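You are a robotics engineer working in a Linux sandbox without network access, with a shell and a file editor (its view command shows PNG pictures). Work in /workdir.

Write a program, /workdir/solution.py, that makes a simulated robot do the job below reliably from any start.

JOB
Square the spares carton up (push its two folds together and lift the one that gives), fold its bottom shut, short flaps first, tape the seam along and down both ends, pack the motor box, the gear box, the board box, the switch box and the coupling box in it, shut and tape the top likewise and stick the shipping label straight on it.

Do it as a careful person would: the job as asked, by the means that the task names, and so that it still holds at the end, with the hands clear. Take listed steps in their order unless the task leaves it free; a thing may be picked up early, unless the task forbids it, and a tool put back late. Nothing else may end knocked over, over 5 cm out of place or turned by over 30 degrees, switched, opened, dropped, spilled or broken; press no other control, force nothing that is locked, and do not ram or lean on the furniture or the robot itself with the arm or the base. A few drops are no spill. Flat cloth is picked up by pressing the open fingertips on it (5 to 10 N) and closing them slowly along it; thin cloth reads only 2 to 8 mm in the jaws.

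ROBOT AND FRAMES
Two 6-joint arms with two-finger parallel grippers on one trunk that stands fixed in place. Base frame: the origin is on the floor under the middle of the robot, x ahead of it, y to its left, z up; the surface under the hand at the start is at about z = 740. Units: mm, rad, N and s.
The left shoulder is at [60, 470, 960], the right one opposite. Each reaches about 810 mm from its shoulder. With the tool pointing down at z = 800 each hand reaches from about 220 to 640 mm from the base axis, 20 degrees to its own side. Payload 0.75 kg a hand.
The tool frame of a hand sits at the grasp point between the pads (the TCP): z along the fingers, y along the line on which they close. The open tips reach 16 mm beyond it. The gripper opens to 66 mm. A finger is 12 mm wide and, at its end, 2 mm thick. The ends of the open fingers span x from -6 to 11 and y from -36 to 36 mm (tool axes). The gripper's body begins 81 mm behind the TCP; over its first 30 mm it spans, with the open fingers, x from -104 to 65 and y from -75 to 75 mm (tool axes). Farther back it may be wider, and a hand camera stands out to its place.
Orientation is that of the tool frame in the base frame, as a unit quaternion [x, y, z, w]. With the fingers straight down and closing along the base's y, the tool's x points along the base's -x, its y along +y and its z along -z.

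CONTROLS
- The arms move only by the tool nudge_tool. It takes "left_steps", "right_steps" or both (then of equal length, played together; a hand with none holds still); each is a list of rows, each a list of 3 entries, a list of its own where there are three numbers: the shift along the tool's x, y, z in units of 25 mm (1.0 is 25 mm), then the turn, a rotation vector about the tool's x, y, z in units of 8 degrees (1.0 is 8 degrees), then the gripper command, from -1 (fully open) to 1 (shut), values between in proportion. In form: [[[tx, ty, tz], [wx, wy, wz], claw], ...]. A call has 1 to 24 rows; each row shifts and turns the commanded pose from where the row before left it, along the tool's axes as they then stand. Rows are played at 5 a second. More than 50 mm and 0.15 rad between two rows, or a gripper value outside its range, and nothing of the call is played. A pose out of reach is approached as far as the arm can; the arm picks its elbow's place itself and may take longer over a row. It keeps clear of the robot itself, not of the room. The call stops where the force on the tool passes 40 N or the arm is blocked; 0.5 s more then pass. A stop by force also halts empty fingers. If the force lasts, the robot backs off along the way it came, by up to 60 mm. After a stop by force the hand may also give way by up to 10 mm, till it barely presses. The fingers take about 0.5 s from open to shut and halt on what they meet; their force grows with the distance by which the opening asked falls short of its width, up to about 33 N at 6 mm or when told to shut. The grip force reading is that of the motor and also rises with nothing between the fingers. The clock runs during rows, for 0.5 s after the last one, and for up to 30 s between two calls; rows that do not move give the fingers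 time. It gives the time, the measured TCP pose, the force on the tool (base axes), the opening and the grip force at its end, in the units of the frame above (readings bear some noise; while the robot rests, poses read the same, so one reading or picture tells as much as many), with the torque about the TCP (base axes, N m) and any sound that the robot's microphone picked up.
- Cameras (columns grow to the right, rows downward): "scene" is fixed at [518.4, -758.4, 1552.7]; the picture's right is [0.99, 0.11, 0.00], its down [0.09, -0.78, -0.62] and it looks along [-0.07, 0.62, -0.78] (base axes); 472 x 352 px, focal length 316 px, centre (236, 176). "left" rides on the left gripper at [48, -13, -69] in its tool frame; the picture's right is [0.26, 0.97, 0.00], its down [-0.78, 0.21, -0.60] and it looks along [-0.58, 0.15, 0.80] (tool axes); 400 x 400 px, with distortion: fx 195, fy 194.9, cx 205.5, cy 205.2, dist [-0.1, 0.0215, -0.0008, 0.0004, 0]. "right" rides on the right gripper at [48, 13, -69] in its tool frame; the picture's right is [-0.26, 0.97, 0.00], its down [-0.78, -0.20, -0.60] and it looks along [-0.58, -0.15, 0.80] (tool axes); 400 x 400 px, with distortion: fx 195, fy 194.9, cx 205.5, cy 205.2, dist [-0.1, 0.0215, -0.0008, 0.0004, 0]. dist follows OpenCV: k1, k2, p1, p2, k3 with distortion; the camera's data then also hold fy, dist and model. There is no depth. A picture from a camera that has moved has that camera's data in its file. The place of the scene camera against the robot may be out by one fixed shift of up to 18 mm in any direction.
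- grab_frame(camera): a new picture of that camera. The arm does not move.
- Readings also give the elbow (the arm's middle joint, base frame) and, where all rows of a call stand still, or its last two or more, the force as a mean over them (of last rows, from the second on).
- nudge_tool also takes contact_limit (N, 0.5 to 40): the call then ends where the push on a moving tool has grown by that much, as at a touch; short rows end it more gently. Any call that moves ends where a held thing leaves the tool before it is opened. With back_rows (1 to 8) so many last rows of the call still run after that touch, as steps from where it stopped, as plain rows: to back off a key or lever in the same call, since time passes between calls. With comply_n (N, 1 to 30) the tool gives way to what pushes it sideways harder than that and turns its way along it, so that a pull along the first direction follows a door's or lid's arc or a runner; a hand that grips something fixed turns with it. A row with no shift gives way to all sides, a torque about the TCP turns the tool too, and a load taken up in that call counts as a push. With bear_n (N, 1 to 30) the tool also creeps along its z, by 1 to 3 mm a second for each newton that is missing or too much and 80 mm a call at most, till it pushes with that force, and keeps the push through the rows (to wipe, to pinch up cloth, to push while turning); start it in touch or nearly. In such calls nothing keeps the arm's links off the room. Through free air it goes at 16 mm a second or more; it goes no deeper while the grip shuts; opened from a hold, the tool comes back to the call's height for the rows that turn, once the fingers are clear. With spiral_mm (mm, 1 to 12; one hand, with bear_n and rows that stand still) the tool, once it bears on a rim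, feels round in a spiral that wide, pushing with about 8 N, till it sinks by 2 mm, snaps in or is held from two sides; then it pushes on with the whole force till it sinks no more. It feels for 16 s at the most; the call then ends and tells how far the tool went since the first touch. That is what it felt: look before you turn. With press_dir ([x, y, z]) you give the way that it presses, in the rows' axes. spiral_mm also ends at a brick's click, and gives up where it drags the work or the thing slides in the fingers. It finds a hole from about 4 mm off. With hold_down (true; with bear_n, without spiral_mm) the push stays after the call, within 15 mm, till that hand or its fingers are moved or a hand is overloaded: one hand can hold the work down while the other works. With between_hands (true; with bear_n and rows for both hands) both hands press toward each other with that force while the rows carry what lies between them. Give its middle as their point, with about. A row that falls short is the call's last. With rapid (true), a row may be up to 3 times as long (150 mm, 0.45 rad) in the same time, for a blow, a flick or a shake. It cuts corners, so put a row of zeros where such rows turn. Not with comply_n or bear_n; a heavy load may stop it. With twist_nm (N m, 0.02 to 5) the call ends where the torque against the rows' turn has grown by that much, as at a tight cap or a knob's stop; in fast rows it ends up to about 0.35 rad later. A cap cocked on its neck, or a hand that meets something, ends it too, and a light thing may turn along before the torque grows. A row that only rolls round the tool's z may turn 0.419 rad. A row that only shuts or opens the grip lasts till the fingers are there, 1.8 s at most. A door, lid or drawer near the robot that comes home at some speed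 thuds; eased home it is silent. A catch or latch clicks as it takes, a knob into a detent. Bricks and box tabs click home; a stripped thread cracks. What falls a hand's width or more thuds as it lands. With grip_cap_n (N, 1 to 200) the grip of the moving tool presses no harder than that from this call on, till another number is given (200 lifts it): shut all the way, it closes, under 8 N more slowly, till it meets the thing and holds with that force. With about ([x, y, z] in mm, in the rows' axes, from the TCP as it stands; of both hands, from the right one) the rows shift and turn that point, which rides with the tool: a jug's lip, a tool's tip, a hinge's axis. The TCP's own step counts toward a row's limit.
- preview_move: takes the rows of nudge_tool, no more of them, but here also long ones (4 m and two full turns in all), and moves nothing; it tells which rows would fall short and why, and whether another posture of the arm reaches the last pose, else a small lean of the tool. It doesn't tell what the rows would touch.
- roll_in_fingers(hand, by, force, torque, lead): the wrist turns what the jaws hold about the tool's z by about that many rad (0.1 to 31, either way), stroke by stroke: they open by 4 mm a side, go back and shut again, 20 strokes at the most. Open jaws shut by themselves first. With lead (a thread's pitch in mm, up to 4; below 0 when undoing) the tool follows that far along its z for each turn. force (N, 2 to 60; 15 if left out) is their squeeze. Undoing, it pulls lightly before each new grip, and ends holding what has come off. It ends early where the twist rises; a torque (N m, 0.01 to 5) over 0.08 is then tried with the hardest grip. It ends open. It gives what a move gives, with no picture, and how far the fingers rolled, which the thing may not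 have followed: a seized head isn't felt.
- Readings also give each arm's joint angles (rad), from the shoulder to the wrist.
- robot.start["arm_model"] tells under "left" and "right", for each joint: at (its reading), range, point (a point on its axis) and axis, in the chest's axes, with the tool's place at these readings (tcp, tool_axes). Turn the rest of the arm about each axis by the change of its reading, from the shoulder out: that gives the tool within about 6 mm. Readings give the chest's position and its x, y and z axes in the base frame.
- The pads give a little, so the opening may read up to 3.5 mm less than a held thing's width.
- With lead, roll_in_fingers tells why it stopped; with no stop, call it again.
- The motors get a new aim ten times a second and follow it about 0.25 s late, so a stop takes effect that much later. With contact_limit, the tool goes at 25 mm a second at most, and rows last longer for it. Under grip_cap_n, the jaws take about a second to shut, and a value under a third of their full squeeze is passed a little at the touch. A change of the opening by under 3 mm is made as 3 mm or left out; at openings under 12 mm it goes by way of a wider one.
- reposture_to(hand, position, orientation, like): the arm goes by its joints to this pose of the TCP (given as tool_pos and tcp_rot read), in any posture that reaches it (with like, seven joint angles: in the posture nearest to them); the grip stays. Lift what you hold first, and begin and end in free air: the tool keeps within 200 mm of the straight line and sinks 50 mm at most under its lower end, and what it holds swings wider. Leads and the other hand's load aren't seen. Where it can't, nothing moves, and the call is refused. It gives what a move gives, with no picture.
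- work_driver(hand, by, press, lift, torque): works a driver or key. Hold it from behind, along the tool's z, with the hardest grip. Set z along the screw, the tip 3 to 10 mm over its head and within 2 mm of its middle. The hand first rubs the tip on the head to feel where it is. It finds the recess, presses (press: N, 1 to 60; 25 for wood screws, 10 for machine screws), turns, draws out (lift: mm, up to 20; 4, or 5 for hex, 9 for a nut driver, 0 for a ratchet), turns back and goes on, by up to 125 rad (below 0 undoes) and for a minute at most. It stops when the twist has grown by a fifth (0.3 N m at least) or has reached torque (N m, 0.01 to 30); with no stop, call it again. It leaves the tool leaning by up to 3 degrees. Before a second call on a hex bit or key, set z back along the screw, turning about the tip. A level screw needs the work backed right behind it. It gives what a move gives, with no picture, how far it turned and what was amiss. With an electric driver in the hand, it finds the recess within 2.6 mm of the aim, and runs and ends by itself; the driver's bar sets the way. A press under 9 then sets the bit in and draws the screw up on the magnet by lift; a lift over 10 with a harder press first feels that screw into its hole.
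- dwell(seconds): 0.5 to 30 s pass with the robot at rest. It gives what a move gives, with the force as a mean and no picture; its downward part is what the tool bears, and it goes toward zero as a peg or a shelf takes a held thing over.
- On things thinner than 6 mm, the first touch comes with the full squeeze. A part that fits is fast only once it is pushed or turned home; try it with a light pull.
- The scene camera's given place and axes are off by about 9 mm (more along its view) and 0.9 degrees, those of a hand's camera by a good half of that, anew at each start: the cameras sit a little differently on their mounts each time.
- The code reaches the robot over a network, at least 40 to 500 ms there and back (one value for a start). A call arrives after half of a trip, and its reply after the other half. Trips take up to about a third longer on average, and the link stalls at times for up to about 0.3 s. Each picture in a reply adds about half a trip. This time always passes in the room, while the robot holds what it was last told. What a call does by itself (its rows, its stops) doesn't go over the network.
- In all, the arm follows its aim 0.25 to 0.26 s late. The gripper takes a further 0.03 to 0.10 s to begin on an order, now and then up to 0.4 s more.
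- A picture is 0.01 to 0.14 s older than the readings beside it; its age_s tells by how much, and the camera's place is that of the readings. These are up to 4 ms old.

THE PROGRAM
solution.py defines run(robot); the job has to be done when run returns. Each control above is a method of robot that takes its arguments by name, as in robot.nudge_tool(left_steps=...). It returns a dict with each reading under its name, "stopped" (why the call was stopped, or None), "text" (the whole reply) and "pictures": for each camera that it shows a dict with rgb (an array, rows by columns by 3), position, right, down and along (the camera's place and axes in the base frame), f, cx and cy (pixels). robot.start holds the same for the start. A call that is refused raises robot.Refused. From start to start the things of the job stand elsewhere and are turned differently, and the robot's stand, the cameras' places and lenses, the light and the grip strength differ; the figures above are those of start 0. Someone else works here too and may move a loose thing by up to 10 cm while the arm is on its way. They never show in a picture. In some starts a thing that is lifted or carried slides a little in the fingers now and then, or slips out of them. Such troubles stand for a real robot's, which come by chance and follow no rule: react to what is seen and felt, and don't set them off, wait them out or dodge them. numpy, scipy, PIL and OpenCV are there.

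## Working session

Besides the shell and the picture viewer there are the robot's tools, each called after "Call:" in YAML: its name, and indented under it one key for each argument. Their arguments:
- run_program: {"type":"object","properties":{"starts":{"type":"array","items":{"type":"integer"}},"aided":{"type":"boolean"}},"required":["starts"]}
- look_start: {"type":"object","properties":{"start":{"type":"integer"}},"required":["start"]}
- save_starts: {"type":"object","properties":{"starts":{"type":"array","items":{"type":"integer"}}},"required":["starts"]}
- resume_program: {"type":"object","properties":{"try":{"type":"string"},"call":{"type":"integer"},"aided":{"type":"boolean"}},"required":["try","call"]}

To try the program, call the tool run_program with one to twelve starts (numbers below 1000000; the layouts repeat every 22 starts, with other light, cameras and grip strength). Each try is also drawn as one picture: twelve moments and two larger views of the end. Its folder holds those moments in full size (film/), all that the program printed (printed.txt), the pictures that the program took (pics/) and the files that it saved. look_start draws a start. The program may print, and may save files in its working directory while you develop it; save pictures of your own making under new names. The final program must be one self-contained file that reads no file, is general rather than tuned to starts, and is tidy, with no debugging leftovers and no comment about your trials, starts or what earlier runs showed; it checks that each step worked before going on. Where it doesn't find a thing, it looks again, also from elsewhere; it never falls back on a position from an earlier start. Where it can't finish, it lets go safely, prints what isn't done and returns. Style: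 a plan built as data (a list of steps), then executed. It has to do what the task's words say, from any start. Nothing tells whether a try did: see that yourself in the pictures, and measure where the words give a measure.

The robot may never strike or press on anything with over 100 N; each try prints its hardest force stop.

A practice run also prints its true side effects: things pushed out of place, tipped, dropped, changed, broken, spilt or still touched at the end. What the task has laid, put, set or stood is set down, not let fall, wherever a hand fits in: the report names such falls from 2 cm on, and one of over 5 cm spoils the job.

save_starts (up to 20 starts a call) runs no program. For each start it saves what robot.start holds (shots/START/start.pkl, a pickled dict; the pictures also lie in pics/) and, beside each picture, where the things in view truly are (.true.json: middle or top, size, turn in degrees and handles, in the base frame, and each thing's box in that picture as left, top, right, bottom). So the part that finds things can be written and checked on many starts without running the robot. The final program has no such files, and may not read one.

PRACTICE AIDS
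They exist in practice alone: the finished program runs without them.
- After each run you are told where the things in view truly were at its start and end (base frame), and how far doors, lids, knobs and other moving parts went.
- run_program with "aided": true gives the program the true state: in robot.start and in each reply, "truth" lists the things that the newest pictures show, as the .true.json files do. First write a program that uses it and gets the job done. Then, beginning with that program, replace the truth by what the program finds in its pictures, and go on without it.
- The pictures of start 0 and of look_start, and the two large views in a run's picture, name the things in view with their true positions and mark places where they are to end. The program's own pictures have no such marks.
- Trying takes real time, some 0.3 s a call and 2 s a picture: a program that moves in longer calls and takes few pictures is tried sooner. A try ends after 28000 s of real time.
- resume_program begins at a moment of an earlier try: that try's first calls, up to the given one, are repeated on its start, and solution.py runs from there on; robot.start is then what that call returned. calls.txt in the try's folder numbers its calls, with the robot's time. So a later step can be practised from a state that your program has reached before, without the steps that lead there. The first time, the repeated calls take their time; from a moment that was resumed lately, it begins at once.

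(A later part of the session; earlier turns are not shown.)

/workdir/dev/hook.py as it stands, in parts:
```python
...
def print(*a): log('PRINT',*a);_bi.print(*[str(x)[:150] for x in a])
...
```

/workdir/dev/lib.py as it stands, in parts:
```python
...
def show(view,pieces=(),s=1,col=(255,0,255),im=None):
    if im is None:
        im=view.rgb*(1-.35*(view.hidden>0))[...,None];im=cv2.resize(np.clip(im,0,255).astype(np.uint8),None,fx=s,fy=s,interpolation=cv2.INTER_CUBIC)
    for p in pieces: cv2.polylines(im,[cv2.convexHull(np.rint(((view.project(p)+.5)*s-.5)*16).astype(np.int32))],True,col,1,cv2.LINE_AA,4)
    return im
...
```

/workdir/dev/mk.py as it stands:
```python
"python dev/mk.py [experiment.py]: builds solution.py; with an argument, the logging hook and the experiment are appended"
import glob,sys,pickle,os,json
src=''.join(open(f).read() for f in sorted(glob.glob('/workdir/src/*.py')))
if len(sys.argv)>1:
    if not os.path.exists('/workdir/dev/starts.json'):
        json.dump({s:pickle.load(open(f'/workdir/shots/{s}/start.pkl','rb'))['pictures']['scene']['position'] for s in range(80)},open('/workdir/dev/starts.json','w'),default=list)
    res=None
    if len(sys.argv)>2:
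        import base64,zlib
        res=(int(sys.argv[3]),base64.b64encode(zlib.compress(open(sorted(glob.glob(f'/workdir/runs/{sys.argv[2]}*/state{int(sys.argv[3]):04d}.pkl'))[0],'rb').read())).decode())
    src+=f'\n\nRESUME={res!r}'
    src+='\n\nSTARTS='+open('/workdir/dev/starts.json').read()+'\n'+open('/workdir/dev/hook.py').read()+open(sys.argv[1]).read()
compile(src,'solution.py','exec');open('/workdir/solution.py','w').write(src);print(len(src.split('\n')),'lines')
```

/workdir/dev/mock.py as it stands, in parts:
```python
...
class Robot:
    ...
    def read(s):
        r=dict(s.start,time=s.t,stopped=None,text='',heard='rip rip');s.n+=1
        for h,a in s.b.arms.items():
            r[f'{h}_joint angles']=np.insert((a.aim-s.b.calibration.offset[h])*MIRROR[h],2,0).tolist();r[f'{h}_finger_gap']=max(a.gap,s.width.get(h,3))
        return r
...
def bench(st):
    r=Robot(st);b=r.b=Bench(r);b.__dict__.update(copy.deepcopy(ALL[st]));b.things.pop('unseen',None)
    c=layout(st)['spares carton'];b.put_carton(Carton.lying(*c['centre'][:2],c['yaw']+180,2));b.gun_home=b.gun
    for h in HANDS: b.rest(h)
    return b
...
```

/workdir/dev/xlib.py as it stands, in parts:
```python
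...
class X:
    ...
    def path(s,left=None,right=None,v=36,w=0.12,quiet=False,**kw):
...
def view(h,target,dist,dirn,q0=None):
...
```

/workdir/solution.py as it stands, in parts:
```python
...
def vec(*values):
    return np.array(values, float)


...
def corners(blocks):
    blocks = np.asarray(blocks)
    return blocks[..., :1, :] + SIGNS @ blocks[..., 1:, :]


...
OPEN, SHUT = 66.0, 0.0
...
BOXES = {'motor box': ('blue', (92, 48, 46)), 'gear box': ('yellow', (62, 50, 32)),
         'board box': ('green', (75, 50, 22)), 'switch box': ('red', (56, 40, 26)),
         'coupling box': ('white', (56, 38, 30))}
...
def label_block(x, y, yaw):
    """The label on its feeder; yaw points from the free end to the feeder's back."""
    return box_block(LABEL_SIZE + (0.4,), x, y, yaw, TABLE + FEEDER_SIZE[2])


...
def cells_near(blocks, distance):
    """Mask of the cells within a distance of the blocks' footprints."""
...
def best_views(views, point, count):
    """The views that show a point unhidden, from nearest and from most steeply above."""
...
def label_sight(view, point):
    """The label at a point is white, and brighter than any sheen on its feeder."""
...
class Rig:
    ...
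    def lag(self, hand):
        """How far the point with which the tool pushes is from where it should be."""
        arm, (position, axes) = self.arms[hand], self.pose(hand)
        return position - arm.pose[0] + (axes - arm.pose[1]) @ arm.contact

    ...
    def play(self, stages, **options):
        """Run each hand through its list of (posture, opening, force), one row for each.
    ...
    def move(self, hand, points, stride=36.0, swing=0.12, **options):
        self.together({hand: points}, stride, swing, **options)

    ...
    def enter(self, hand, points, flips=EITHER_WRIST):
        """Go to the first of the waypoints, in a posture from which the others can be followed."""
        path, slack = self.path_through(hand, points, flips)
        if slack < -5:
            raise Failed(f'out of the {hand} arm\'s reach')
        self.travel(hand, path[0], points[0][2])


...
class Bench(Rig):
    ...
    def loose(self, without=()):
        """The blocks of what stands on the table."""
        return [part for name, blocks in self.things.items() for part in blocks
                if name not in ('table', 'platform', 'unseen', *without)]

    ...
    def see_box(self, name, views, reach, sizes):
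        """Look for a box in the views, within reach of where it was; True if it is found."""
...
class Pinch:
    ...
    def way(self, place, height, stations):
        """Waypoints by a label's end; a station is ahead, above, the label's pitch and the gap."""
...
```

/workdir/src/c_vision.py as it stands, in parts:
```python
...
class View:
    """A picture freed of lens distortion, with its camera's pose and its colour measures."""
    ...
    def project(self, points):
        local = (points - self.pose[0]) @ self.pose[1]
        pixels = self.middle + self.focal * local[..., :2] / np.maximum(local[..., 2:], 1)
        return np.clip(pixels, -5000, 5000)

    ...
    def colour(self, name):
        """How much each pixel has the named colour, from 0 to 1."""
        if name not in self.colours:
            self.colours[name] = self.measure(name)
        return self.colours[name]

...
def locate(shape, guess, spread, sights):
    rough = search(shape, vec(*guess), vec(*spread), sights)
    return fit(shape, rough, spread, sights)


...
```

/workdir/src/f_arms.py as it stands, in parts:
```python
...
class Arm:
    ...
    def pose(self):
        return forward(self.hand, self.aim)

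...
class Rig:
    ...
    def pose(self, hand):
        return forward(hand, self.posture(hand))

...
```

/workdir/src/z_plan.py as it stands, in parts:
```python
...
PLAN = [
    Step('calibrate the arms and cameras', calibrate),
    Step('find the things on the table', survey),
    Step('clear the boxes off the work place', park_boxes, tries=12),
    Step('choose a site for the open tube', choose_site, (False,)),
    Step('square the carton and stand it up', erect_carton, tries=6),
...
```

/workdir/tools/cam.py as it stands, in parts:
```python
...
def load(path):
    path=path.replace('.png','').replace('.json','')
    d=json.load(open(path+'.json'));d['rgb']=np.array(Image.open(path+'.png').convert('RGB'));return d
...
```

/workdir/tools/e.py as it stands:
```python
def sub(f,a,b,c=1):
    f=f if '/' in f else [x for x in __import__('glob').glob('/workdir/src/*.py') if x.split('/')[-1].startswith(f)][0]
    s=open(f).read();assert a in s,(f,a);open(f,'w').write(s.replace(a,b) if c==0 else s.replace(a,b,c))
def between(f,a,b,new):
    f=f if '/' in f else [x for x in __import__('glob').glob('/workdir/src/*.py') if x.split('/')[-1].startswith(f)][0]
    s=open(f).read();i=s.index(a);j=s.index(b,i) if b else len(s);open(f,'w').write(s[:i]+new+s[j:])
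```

View /workdir/runs/118_start98/film.png

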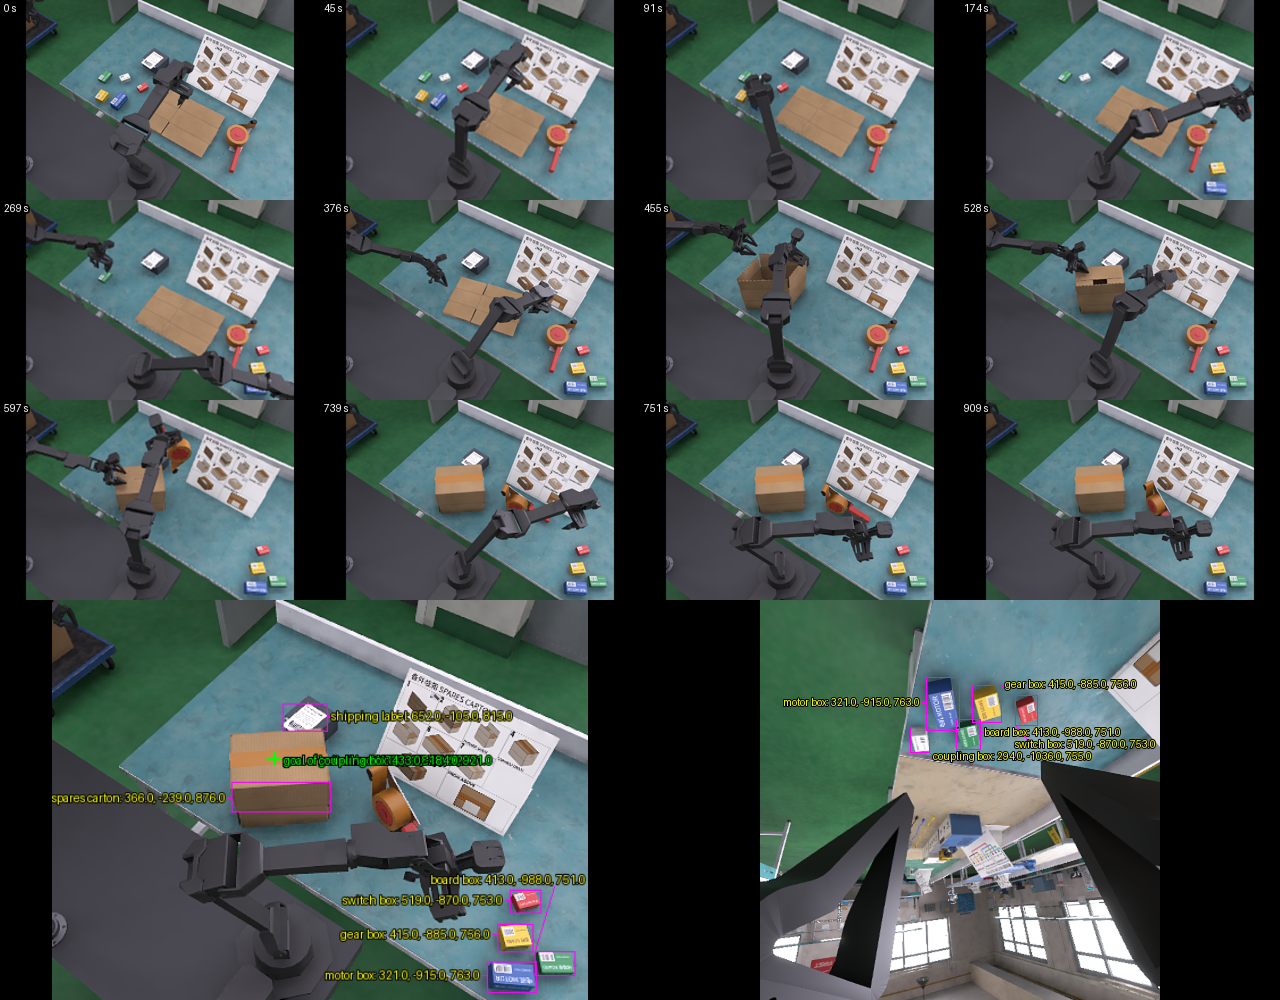

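View /workdir/runs/118_start100/film.png

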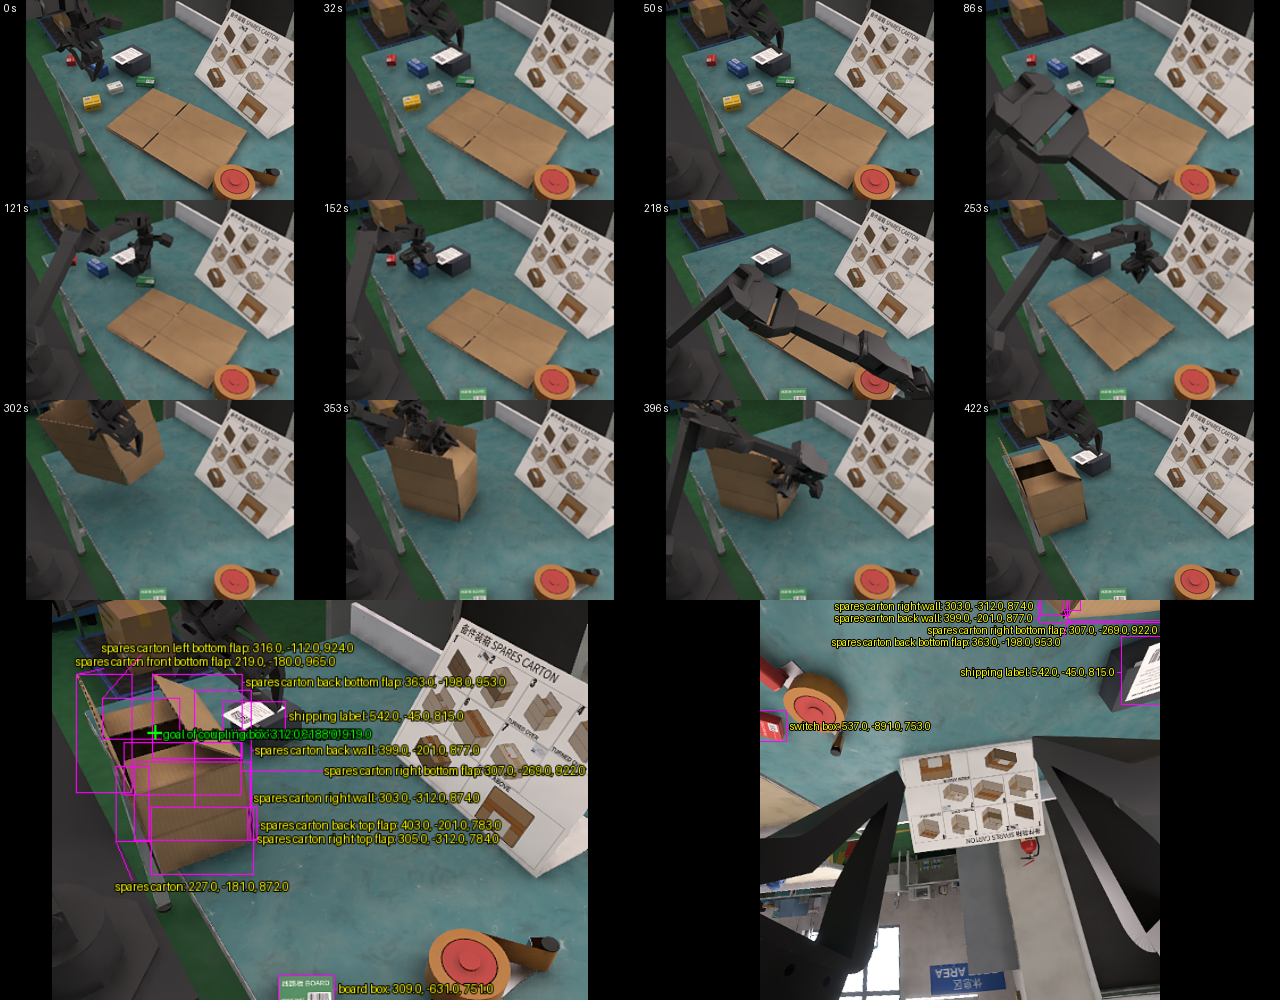

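View /workdir/runs/118_start102/film.png

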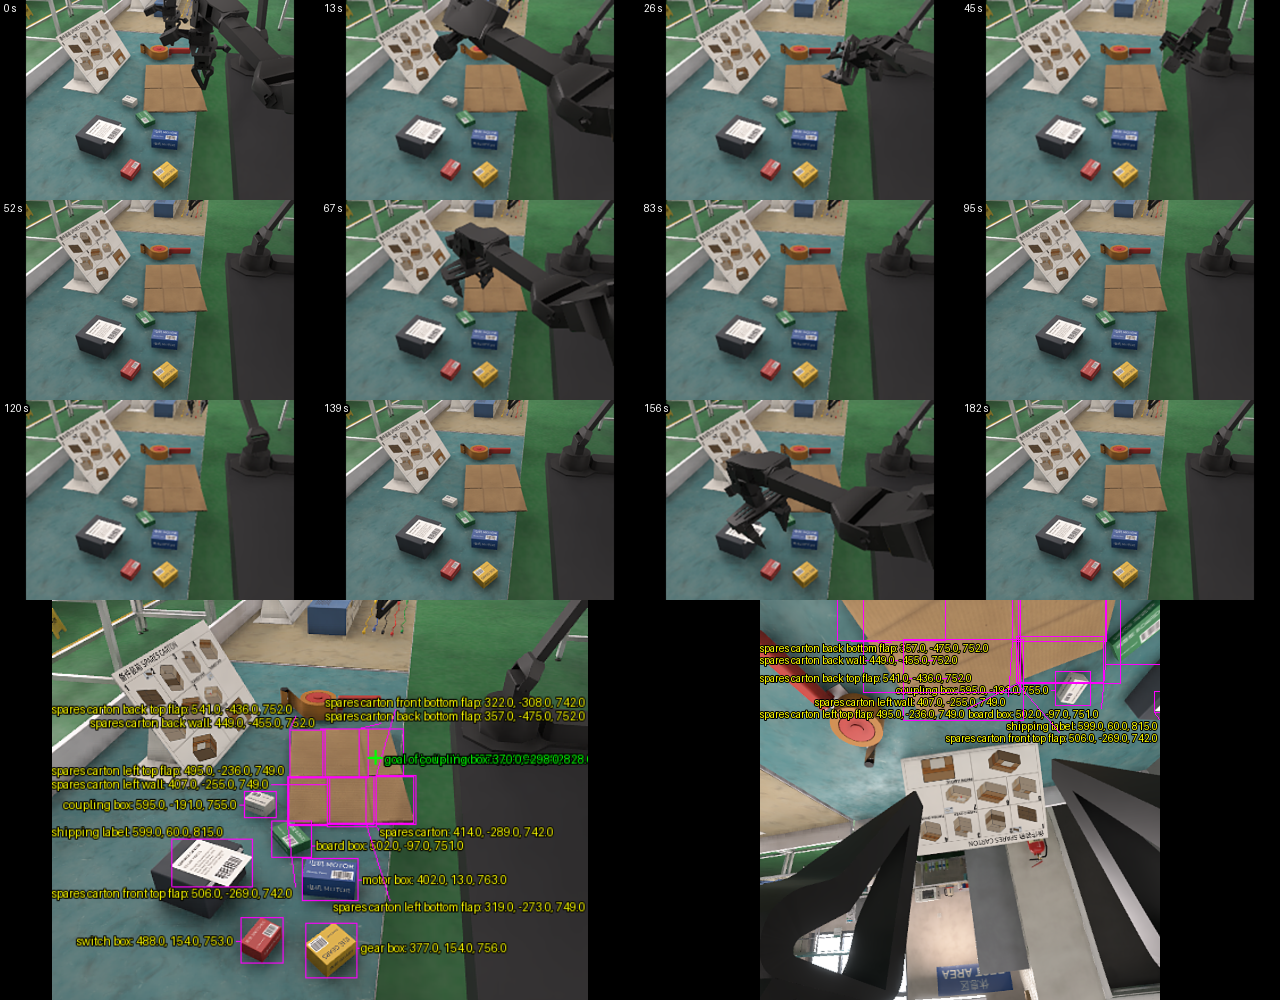

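```bash
cd /workdir; sed -n 1,110p src/h_prepare.py; grep -n "def locate_in_any" -A14 src/c_vision.py; cat > /tmp/dbg.py <<'EOF'
import pickle
PLAN[2:] = []
PLAN[1].tries = 1
_fl = find_label
_cnt = [0]
def find_label(views, allowed):
    _cnt[0] += 1
    pickle.dump(([v.__dict__ for v in views], allowed), open(f'fl{_cnt[0]}.pkl', 'wb'))
    r = _fl(views, allowed)
    print('label', r)
    return r
_lo = locate_in_any
def locate_in_any(shape, guess, spread, sights, *a):
    for ss in [sights] + [[s] for s in sights]:
        m = locate(shape, guess, spread, ss)
        print('  any', a, np.round(guess), [np.round(s.view.pose[0]) for s in ss], np.round(m.values, 1), m.agreeing, m.total)
    return _lo(shape, guess, spread, sights, *a)
_cal = PLAN[0].action
def cal(bench):
    _cal(bench)
    print('offsets', bench.calibration.offset, bench.calibration.scene[0])
PLAN[0].action = cal
EOF
python dev/mk.py /tmp/dbg.py
```

```text
# ------------------------------------------------------ steps: preparation

def varied_postures(bench, hand, target, count):
    """Postures that all show the target to the hand's camera, yet differ in every joint."""
    toward, choices = bearing(SHOULDER[hand] - target), []
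    for attempt in range(3000):
        if len(choices) > 80:
            break
        yaw, dip, distance, roll = bench.random.uniform((-75, 35, 290, -2.2),
                                                        (75, 80, 480 + attempt / 10, 2.2))
        point = looking(hand, target + heading(toward + yaw, -dip) * distance, target, roll)
        path, slack = bench.path_through(hand, [point], [bench.random.random() < 0.4])
        if slack > 30 and bench.room(hand, path, OPEN).min() > 35:
            choices.append(path[0])
    if not choices:
        raise Failed(f'the {hand} camera cannot get near the carton')
    chosen = [bench.arms[hand].aim]
    for _ in range(count):
        def merit(q):
            differences = np.abs(np.array(chosen) - q) * vec(2, 1, 1, 1, 1.5, 0.8)
            novelty = np.linalg.norm(differences[1:], axis=1).min(initial=1.8)
            return novelty - 0.5 * np.abs(q - chosen[-1]).max()
        chosen.append(max(choices, key=merit))
    return chosen[1:]


def calibrate(bench):
    """Learn the errors of the joints and cameras from several views of the flat carton."""
    for hand in HANDS:
        bench.rest(hand)
    try:
        flat = find_flat_carton([bench.look('scene')])
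    except Failed:
        flat = find_flat_carton([bench.peek(vec(450, -330, TABLE), 350), bench.look('scene')])
        bench.rest('right')
    bench.put_carton(Carton.lying(*flat, FLAT_OPENING))
    views = []
    for hand in HANDS:
        for q in varied_postures(bench, hand, bench.carton.centre, 5):
            bench.travel(hand, q, OPEN)
            views.append(bench.look(hand))
        bench.rest(hand)
    views.append(bench.look('scene'))
    if norm((find_flat_carton(views[-1:]) - flat) * (1, 1, 3)) > 8:
        raise Failed('the carton was moved meanwhile')
    bench.calibration.balance(views, flat_carton(flat))
    calibration = copy.copy(bench.calibration)
    flat = calibration.solve(views, flat)
    for hand, arm in bench.arms.items():
        arm.aim = arm.aim + calibration.offset[hand] - bench.calibration.offset[hand]
    bench.calibration = calibration
    bench.put_carton(Carton.lying(*flat, FLAT_OPENING))


def survey(bench):
    """Find the table's edges, the tape gun, the label and the boxes."""
    y, views = bench.carton.centre[1], [bench.look('scene')]
    targets = {'right': [(450, y - 560), (520, y - 250), (520, y + 120)],
               'left': [(560, y + 250), (480, 170)]}
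    for spread in (0, 90):
        for hand, places in targets.items():
            for place in places:
                target = vec(*(place + bench.random.uniform(-spread, spread, 2)), TABLE)
                views.append(bench.peek(target, hand=hand))
            bench.rest(hand)
        missing = take_stock(bench, views)
        if not missing:
            del bench.things['unseen']
            return
    raise Failed('not found: ' + ', '.join(missing))


def take_stock(bench, views):
    """Enter what the views show into the bench; gives the names of what they do not show."""
    for name in ('gun', 'feeder', *BOXES):
        bench.things.pop(name, None)
    bare = top_view(views, 'table', 0)
    bench.depth = table_depth(bare)
    bench.things['leaflet'] = find_leaflet(views, bare, bench.depth)
    gun = find_gun(views, bench.depth > 0)
    if gun is not None:
        bench.put_gun(gun)
        bench.gun_home = gun
    label = find_label(views, (bench.depth > 10) & ~cells_near(bench.loose(), 0))
    if label is not None:
        bench.put_label(label)
    for name, (_, size) in BOXES.items():
        bench.see_box(name, views, 0, [size])
    clutter = smooth(top_view(views, 'clutter', 0), 30) > 0.5
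    bench.clear = (bench.depth > 0) & (~clutter | cells_near(bench.loose(), 45))
    return [name for name in ('gun', 'feeder', *BOXES) if name not in bench.things]
249:def locate_in_any(shape, guess, spread, sights, share, count):
250-    """Values that fit all the sights or, where these disagree, one of them; else None."""
251-    for some in [sights] + [[sight] for sight in sights]:
252-        match = locate(shape, guess, spread, some)
253-        if match.good(share + 0.1 * (some is not sights), count):
254-            return match.values
255-    return None
3310 lines
```

Call:
run_program:
  starts: [102]
  aided: true

```text
start 102: the program ran to its end; ended at 96 s after 54 calls; force stops 0; side effects: none; picture: runs/119_start102/film.png
truly, at the start (base frame, mm): spares carton middle [414.0, -289.0, 742.0], turned -78.0 degrees; motor box middle [402.0, 13.0, 763.0], turned -177.0 degrees; spares carton inside top [370.0, -298.0, 828.0], turned -78.0 degrees; gear box middle [377.0, 154.0, 756.0], turned 53.0 degrees; board box middle [502.0, -97.0, 751.0], turned 133.0 degrees; switch box middle [488.0, 154.0, 753.0], turned -109.0 degrees; coupling box middle [595.0, -191.0, 755.0], turned -19.0 degrees; shipping label middle [599.0, 60.0, 815.0], turned -103.0 degrees; spares carton left wall middle [407.0, -255.0, 749.0], turned to 2.0 degrees (shut 90.0, open 0.0); spares carton back wall middle [449.0, -455.0, 752.0], turned to 178.0 degrees (shut 90.0, open 0.0); spares carton front top flap middle [506.0, -269.0, 742.0], turned to 0.0 degrees (shut 90.0, open 0.0); spares carton left top flap middle [495.0, -236.0, 749.0], turned to 0.0 degrees (shut 90.0, open 0.0); spares carton front bottom flap middle [322.0, -308.0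, 742.0], turned to 0.0 degrees (shut 90.0, open 0.0); spares carton left bottom flap middle [319.0, -273.0, 749.0], turned to 0.0 degrees (shut 90.0, open 0.0); spares carton back top flap middle [541.0, -436.0, 752.0], turned to 0.0 degrees (shut 90.0, open 0.0); spares carton back bottom flap middle [357.0, -475.0, 752.0], turned to 0.0 degrees (shut 90.0, open 0.0)
truly, at the end (base frame, mm): spares carton middle [414.0, -289.0, 742.0], turned -78.0 degrees; motor box middle [402.0, 13.0, 763.0], turned -177.0 degrees; spares carton inside top [370.0, -298.0, 828.0], turned -78.0 degrees; gear box middle [377.0, 154.0, 756.0], turned 53.0 degrees; board box middle [502.0, -97.0, 751.0], turned 133.0 degrees; switch box middle [488.0, 154.0, 753.0], turned -109.0 degrees; coupling box middle [595.0, -191.0, 755.0], turned -19.0 degrees; shipping label middle [599.0, 60.0, 815.0], turned -103.0 degrees; spares carton back bottom flap middle [357.0, -475.0, 752.0], turned to 0.0 degrees (shut 90.0, open 0.0); spares carton back wall middle [449.0, -455.0, 752.0], turned to 178.0 degrees (shut 90.0, open 0.0); spares carton back top flap middle [541.0, -436.0, 752.0], turned to 0.0 degrees (shut 90.0, open 0.0); spares carton front bottom flap middle [322.0, -308.0, 742.0], turned to 0.0 degrees (shut 90.0, open 0.0); spares carton left bottom flap middle [319.0, -273.0, 749.0], turned to 0.0 degrees (shut 90.0, open 0.0); spares carton left wall middle [407.0, -255.0, 749.0], turned to 2.0 degrees (shut 90.0, open 0.0); spares carton front top flap middle [506.0, -269.0, 742.0], turned to 0.0 degrees (shut 90.0, open 0.0); spares carton left top flap middle [495.0, -236.0, 749.0], turned to 0.0 degrees (shut 90.0, open 0.0)
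truly, parts that move: spares carton left wall turns from 90 (shut) to 0 (open) degrees: 2 at the start, 2 to 2 on the way, 2 at the end; spares carton back wall turns from 90 (shut) to 0 (open) degrees: 178 at the start, 178 to 178 on the way, 178 at the end; spares carton front top flap turns from 90 (shut) to 0 (open) degrees: 0 at the start, 0 to 0 on the way, 0 at the end; spares carton left top flap turns from 90 (shut) to 0 (open) degrees: 0 at the start, 0 to 0 on the way, 0 at the end; spares carton front bottom flap turns from 90 (shut) to 0 (open) degrees: 0 at the start, 0 to 0 on the way, 0 at the end; spares carton left bottom flap turns from 90 (shut) to 0 (open) degrees: 0 at the start, 0 to 0 on the way, 0 at the end; spares carton back top flap turns from 90 (shut) to 0 (open) degrees: 0 at the start, 0 to 0 on the way, 0 at the end; spares carton back bottom flap turns from 90 (shut) to 0 (open) degrees: 0 at the start, 0 to 0 on the way, 0 at the end
offsets {'left': array([ 0. ,  0. , -0. , -0. ,  0.1,  0.1]), 'right': array([ 0., -0.,  0.,  0.,  0., -0.])} [ 294.1  608.  1370. ]
  any (0.5, 30) [ 514. -694.   10.] [array([ 436., -602., 1036.]), array([ 294.,  608., 1370.])] [ 521.3 -690.1   12.2] 144 159
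  any (0.5, 30) [ 514. -694.   10.] [array([ 436., -602., 1036.])] [ 521.3 -690.    12.2] 97 109
  any (0.5, 30) [ 514. -694.   10.] [array([ 294.,  608., 1370.])] [ 521.2 -692.1   12.2] 49 50
  any (0.5, 22) [600.  60.   0.] [array([ 425.,  220., 1038.]), array([ 294.,  608., 1370.])] [595.2  60.1 -12.3] 36 129
  any (0.5, 22) [600.  60.   0.] [array([ 425.,  220., 1038.])] [595.2  59.6 -12.2] 35 72
  any (0.5, 22) [600.  60.   0.] [array([ 294.,  608., 1370.])] [589.1  69.3 -12.9] 56 57
label [589.1  69.3 -12.9]
  any (0.5, 30) [ 519. -689.   10.] [array([ 380., -657., 1035.]), array([ 373., -777., 1036.])] [ 520.7 -689.3   11.2] 247 287
  any (0.5, 30) [ 519. -689.   10.] [array([ 380., -657., 1035.])] [ 521.  -688.8   12.1] 108 118
  any (0.5, 30) [ 519. -689.   10.] [array([ 373., -777., 1036.])] [ 520.3 -689.6   11. ] 146 165
  any (0.5, 22) [595.  60.   0.] [array([ 409.,   62., 1040.]), array([ 443.,  234., 1039.])] [587.2  65.5 -12.6] 67 189
  any (0.5, 22) [595.  60.   0.] [array([ 409.,   62., 1040.])] [587.3  65.8 -12.4] 65 119
  any (0.5, 22) [595.  60.   0.] [array([ 443.,  234., 1039.])] [593.2  58.7 -12.6] 35 71
label None
trouble in "find the things on the table": not found: feeder
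not done: find the things on the table
```

```bash
cd /workdir; python - <<'EOF'
import sys; sys.path.insert(0,'tools')
from e import sub, between
sub('f_', "def play(self, stages, **options):", "def play(self, stages, pinching=True, **options):")
sub('f_', "Card that leaves open fingers stops", "Card that leaves idle fingers stops")
sub('f_', "or stage[first][1] == SHUT\n", "or (pinching and stage[first][1] == SHUT)\n")
sub('f_', "            self.play({hand: stage})\n", "            self.play({hand: stage}, pinching=False)\n")
sub('f_', "self.play({hand: stage + [(goal, gap, arm.force)]})", "self.play({hand: stage + [(goal, gap, arm.force)]}, pinching=False)")
sub('k_', """    bench.enter('right', way)
    bench.move('right', way[1:2], 20)
    pull, hooked = 6.0, bench.lag('left')
    try:
""", """    try:
        bench.enter('right', way)
        bench.move('right', way[1:2], 20)
        pull, hooked = 6.0, bench.lag('left')
""")
sub('z_', "return_gun, vital=False)", "return_gun, vital=face == 'bottom')")
EOF
python dev/mk.py; grep -n "travel(\|enter(" src/j_erect.py src/m_flip.py src/i_boxes.py; cat > /tmp/t.py <<'EOF'
import pickle,glob
exec(open('/workdir/solution.py').read())
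out=[]
for f in sorted(glob.glob('/workdir/runs/119_start102/**/fl*.pkl',recursive=True)):
    ds,allowed=pickle.load(open(f,'rb'))
    views=[]
    for d in ds:
        v=View.__new__(View);v.__dict__.update(d);views.append(v)
    p=vec(595,60,815)
    for v in best_views(views,p,2):
        s=label_sight(v,p);u=v.project(p[None])[0].astype(int)
        inside=[a for a in s.__dict__.values() if isinstance(a,np.ndarray) and a.shape==v.light.shape][0]
        ims=[v.light/v.light.max(),v.colour('white'),inside,v.red/v.red.max(),v.blue/v.red.max()]
        out.append(np.hstack([cv2.resize(cv2.getRectSubPix(i.astype(np.float32),(130,130),(float(u[0]),float(u[1]))),(220,220)) for i in ims]))
cv2.imwrite('/tmp/lab.png',np.clip(np.vstack(out)*255,0,255))
EOF
python /tmp/t.py; grep -n "'white'" -B1 -A2 src/c_vision.py
```

```text
3179 lines
src/j_erect.py:156:        bench.enter(hand, way, UPRIGHT)
src/j_erect.py:170:        bench.enter(hand, way)
src/j_erect.py:205:    bench.enter('left', way)
src/m_flip.py:47:        bench.enter(hand, way)
src/i_boxes.py:106:    bench.enter(hand, way, UPRIGHT)
src/i_boxes.py:132:    bench.enter(hand, way, UPRIGHT)
src/i_boxes.py:222:    bench.enter(hand, way, UPRIGHT)
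[ WARN:0@0.494] global loadsave.cpp:1063 imwrite_ Unsupported depth image for selected encoder is fallbacked to CV_8U.
```

View /tmp/lab.png

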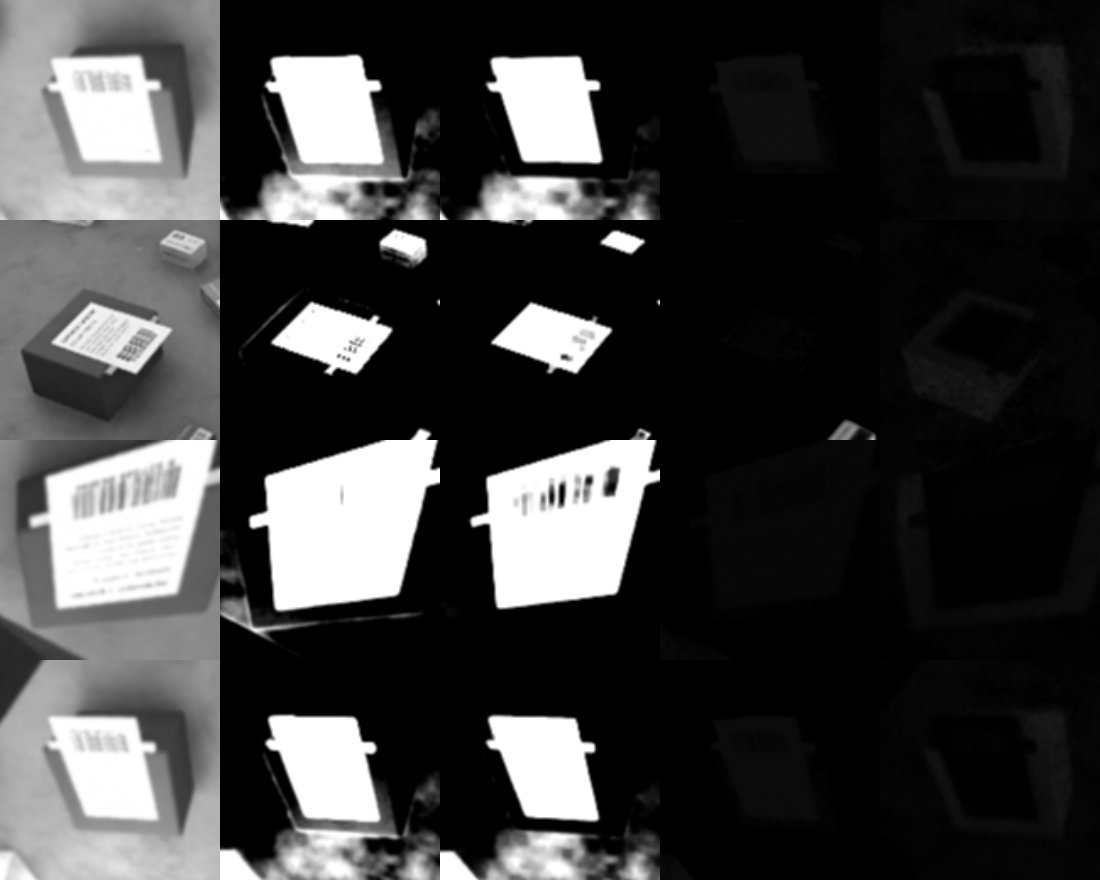

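```bash
cd /workdir; python - <<'EOF'
import sys; sys.path.insert(0,'tools')
from e import sub, between
sub('e_', '''    """The label's x, y and yaw on its feeder, or None."""
''', '''    """The label's x, y and yaw on its feeder, or None; in glare it looks some percent larger."""
    def outline(values):
        points = corners(label_block(*values[:3]))
        return [points + (points - points.mean(0)) * values[3] / 100]

''')
sub('e_', '''    return locate_in_any(lambda v: [corners(label_block(*v))], np.r_[centre, 0], (12, 12, 20),
                         sights, 0.5, 22)
''', '''    for glare in (0.1, 6):
        values = locate_in_any(outline, np.r_[centre, 0, 0], (12, 12, 20, glare), sights, 0.5, 22)
        if values is not None:
            return values[:3]
    return None
''')
sub('h_', '''gives the names of what they do not show."""
    for name in ('gun', 'feeder', *BOXES):
        bench.things.pop(name, None)
''', '''gives the names of what has not been seen yet."""
    earlier = {name: bench.things.pop(name) for name in BOXES if name in bench.things}
''')
sub('h_', "~cells_near(bench.loose(), 0))", "~cells_near(bench.loose(['feeder']), 0))")
sub('h_', '''        bench.see_box(name, views, 0, [size])
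''', '''        if not bench.see_box(name, views, 0, [size]) and name in earlier:
            bench.things[name] = earlier[name]
''')
EOF
python dev/mk.py; cat > /tmp/t.py <<'EOF'
import pickle,glob
exec(open('/workdir/solution.py').read())
for f in sorted(glob.glob('/workdir/runs/119_start102/**/fl*.pkl',recursive=True)):
    ds,allowed=pickle.load(open(f,'rb'))
    views=[]
    for d in ds:
        v=View.__new__(View);v.__dict__.update(d);views.append(v)
    print(find_label(views,allowed), [find_label([v],allowed) for v in best_views(views,vec(595,60,815),4)])
EOF
python /tmp/t.py; diff keep/B.py solution.py; cp solution.py keep/C.py
```

```text
3186 lines
[589.07961138  69.32373435 -12.92085701] [array([597.89279285,  57.45915737, -12.41039793]), array([589.07668904,  69.326863  , -12.92397954]), array([589.8526033 ,  65.33923773, -12.27383574])]
[588.52768271  64.47073567 -12.35939842] [array([587.40982451,  65.63971065, -12.37158948]), array([596.01199563,  56.33686278, -12.52801071]), array([597.89279285,  57.45915737, -12.41039793]), array([589.07668904,  69.326863  , -12.92397954])]
976c976,980
<     """The label's x, y and yaw on its feeder, or None."""
---
>     """The label's x, y and yaw on its feeder, or None; in glare it looks some percent larger."""
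>     def outline(values):
>         points = corners(label_block(*values[:3]))
>         return [points + (points - points.mean(0)) * values[3] / 100]
> 
985,986c989,993
<     return locate_in_any(lambda v: [corners(label_block(*v))], np.r_[centre, 0], (12, 12, 20),
<                          sights, 0.5, 22)
---
>     for glare in (0.1, 6):
>         values = locate_in_any(outline, np.r_[centre, 0, 0], (12, 12, 20, glare), sights, 0.5, 22)
>         if values is not None:
>             return values[:3]
>     return None
1184c1191
<     def play(self, stages, **options):
---
>     def play(self, stages, pinching=True, **options):
1187c1194
<         Card that leaves open fingers stops a call like a lost load, and the joints' friction can
---
>         Card that leaves idle fingers stops a call like a lost load, and the joints' friction can
1201c1208
<                 if any(len(self.arms[hand].held) or stage[first][1] == SHUT
---
>                 if any(len(self.arms[hand].held) or (pinching and stage[first][1] == SHUT)
1341c1348
<             self.play({hand: stage})
---
>             self.play({hand: stage}, pinching=False)
1348c1355
<         self.play({hand: stage + [(goal, gap, arm.force)]})
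---
>         self.play({hand: stage + [(goal, gap, arm.force)]}, pinching=False)
1559,1561c1566,1567
<     """Enter what the views show into the bench; gives the names of what they do not show."""
<     for name in ('gun', 'feeder', *BOXES):
<         bench.things.pop(name, None)
---
>     """Enter what the views show into the bench; gives the names of what has not been seen yet."""
>     earlier = {name: bench.things.pop(name) for name in BOXES if name in bench.things}
1569c1575
<     label = find_label(views, (bench.depth > 10) & ~cells_near(bench.loose(), 0))
---
>     label = find_label(views, (bench.depth > 10) & ~cells_near(bench.loose(['feeder']), 0))
1573c1579,1580
<         bench.see_box(name, views, 0, [size])
---
>         if not bench.see_box(name, views, 0, [size]) and name in earlier:
>             bench.things[name] = earlier[name]
2376,2378d2382
<     bench.enter('right', way)
<     bench.move('right', way[1:2], 20)
<     pull, hooked = 6.0, bench.lag('left')
2379a2384,2386
>         bench.enter('right', way)
>         bench.move('right', way[1:2], 20)
>         pull, hooked = 6.0, bench.lag('left')
3134c3141
<         Step('put the tape gun back', return_gun, vital=False),
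---
>         Step('put the tape gun back', return_gun, vital=face == 'bottom'),
```

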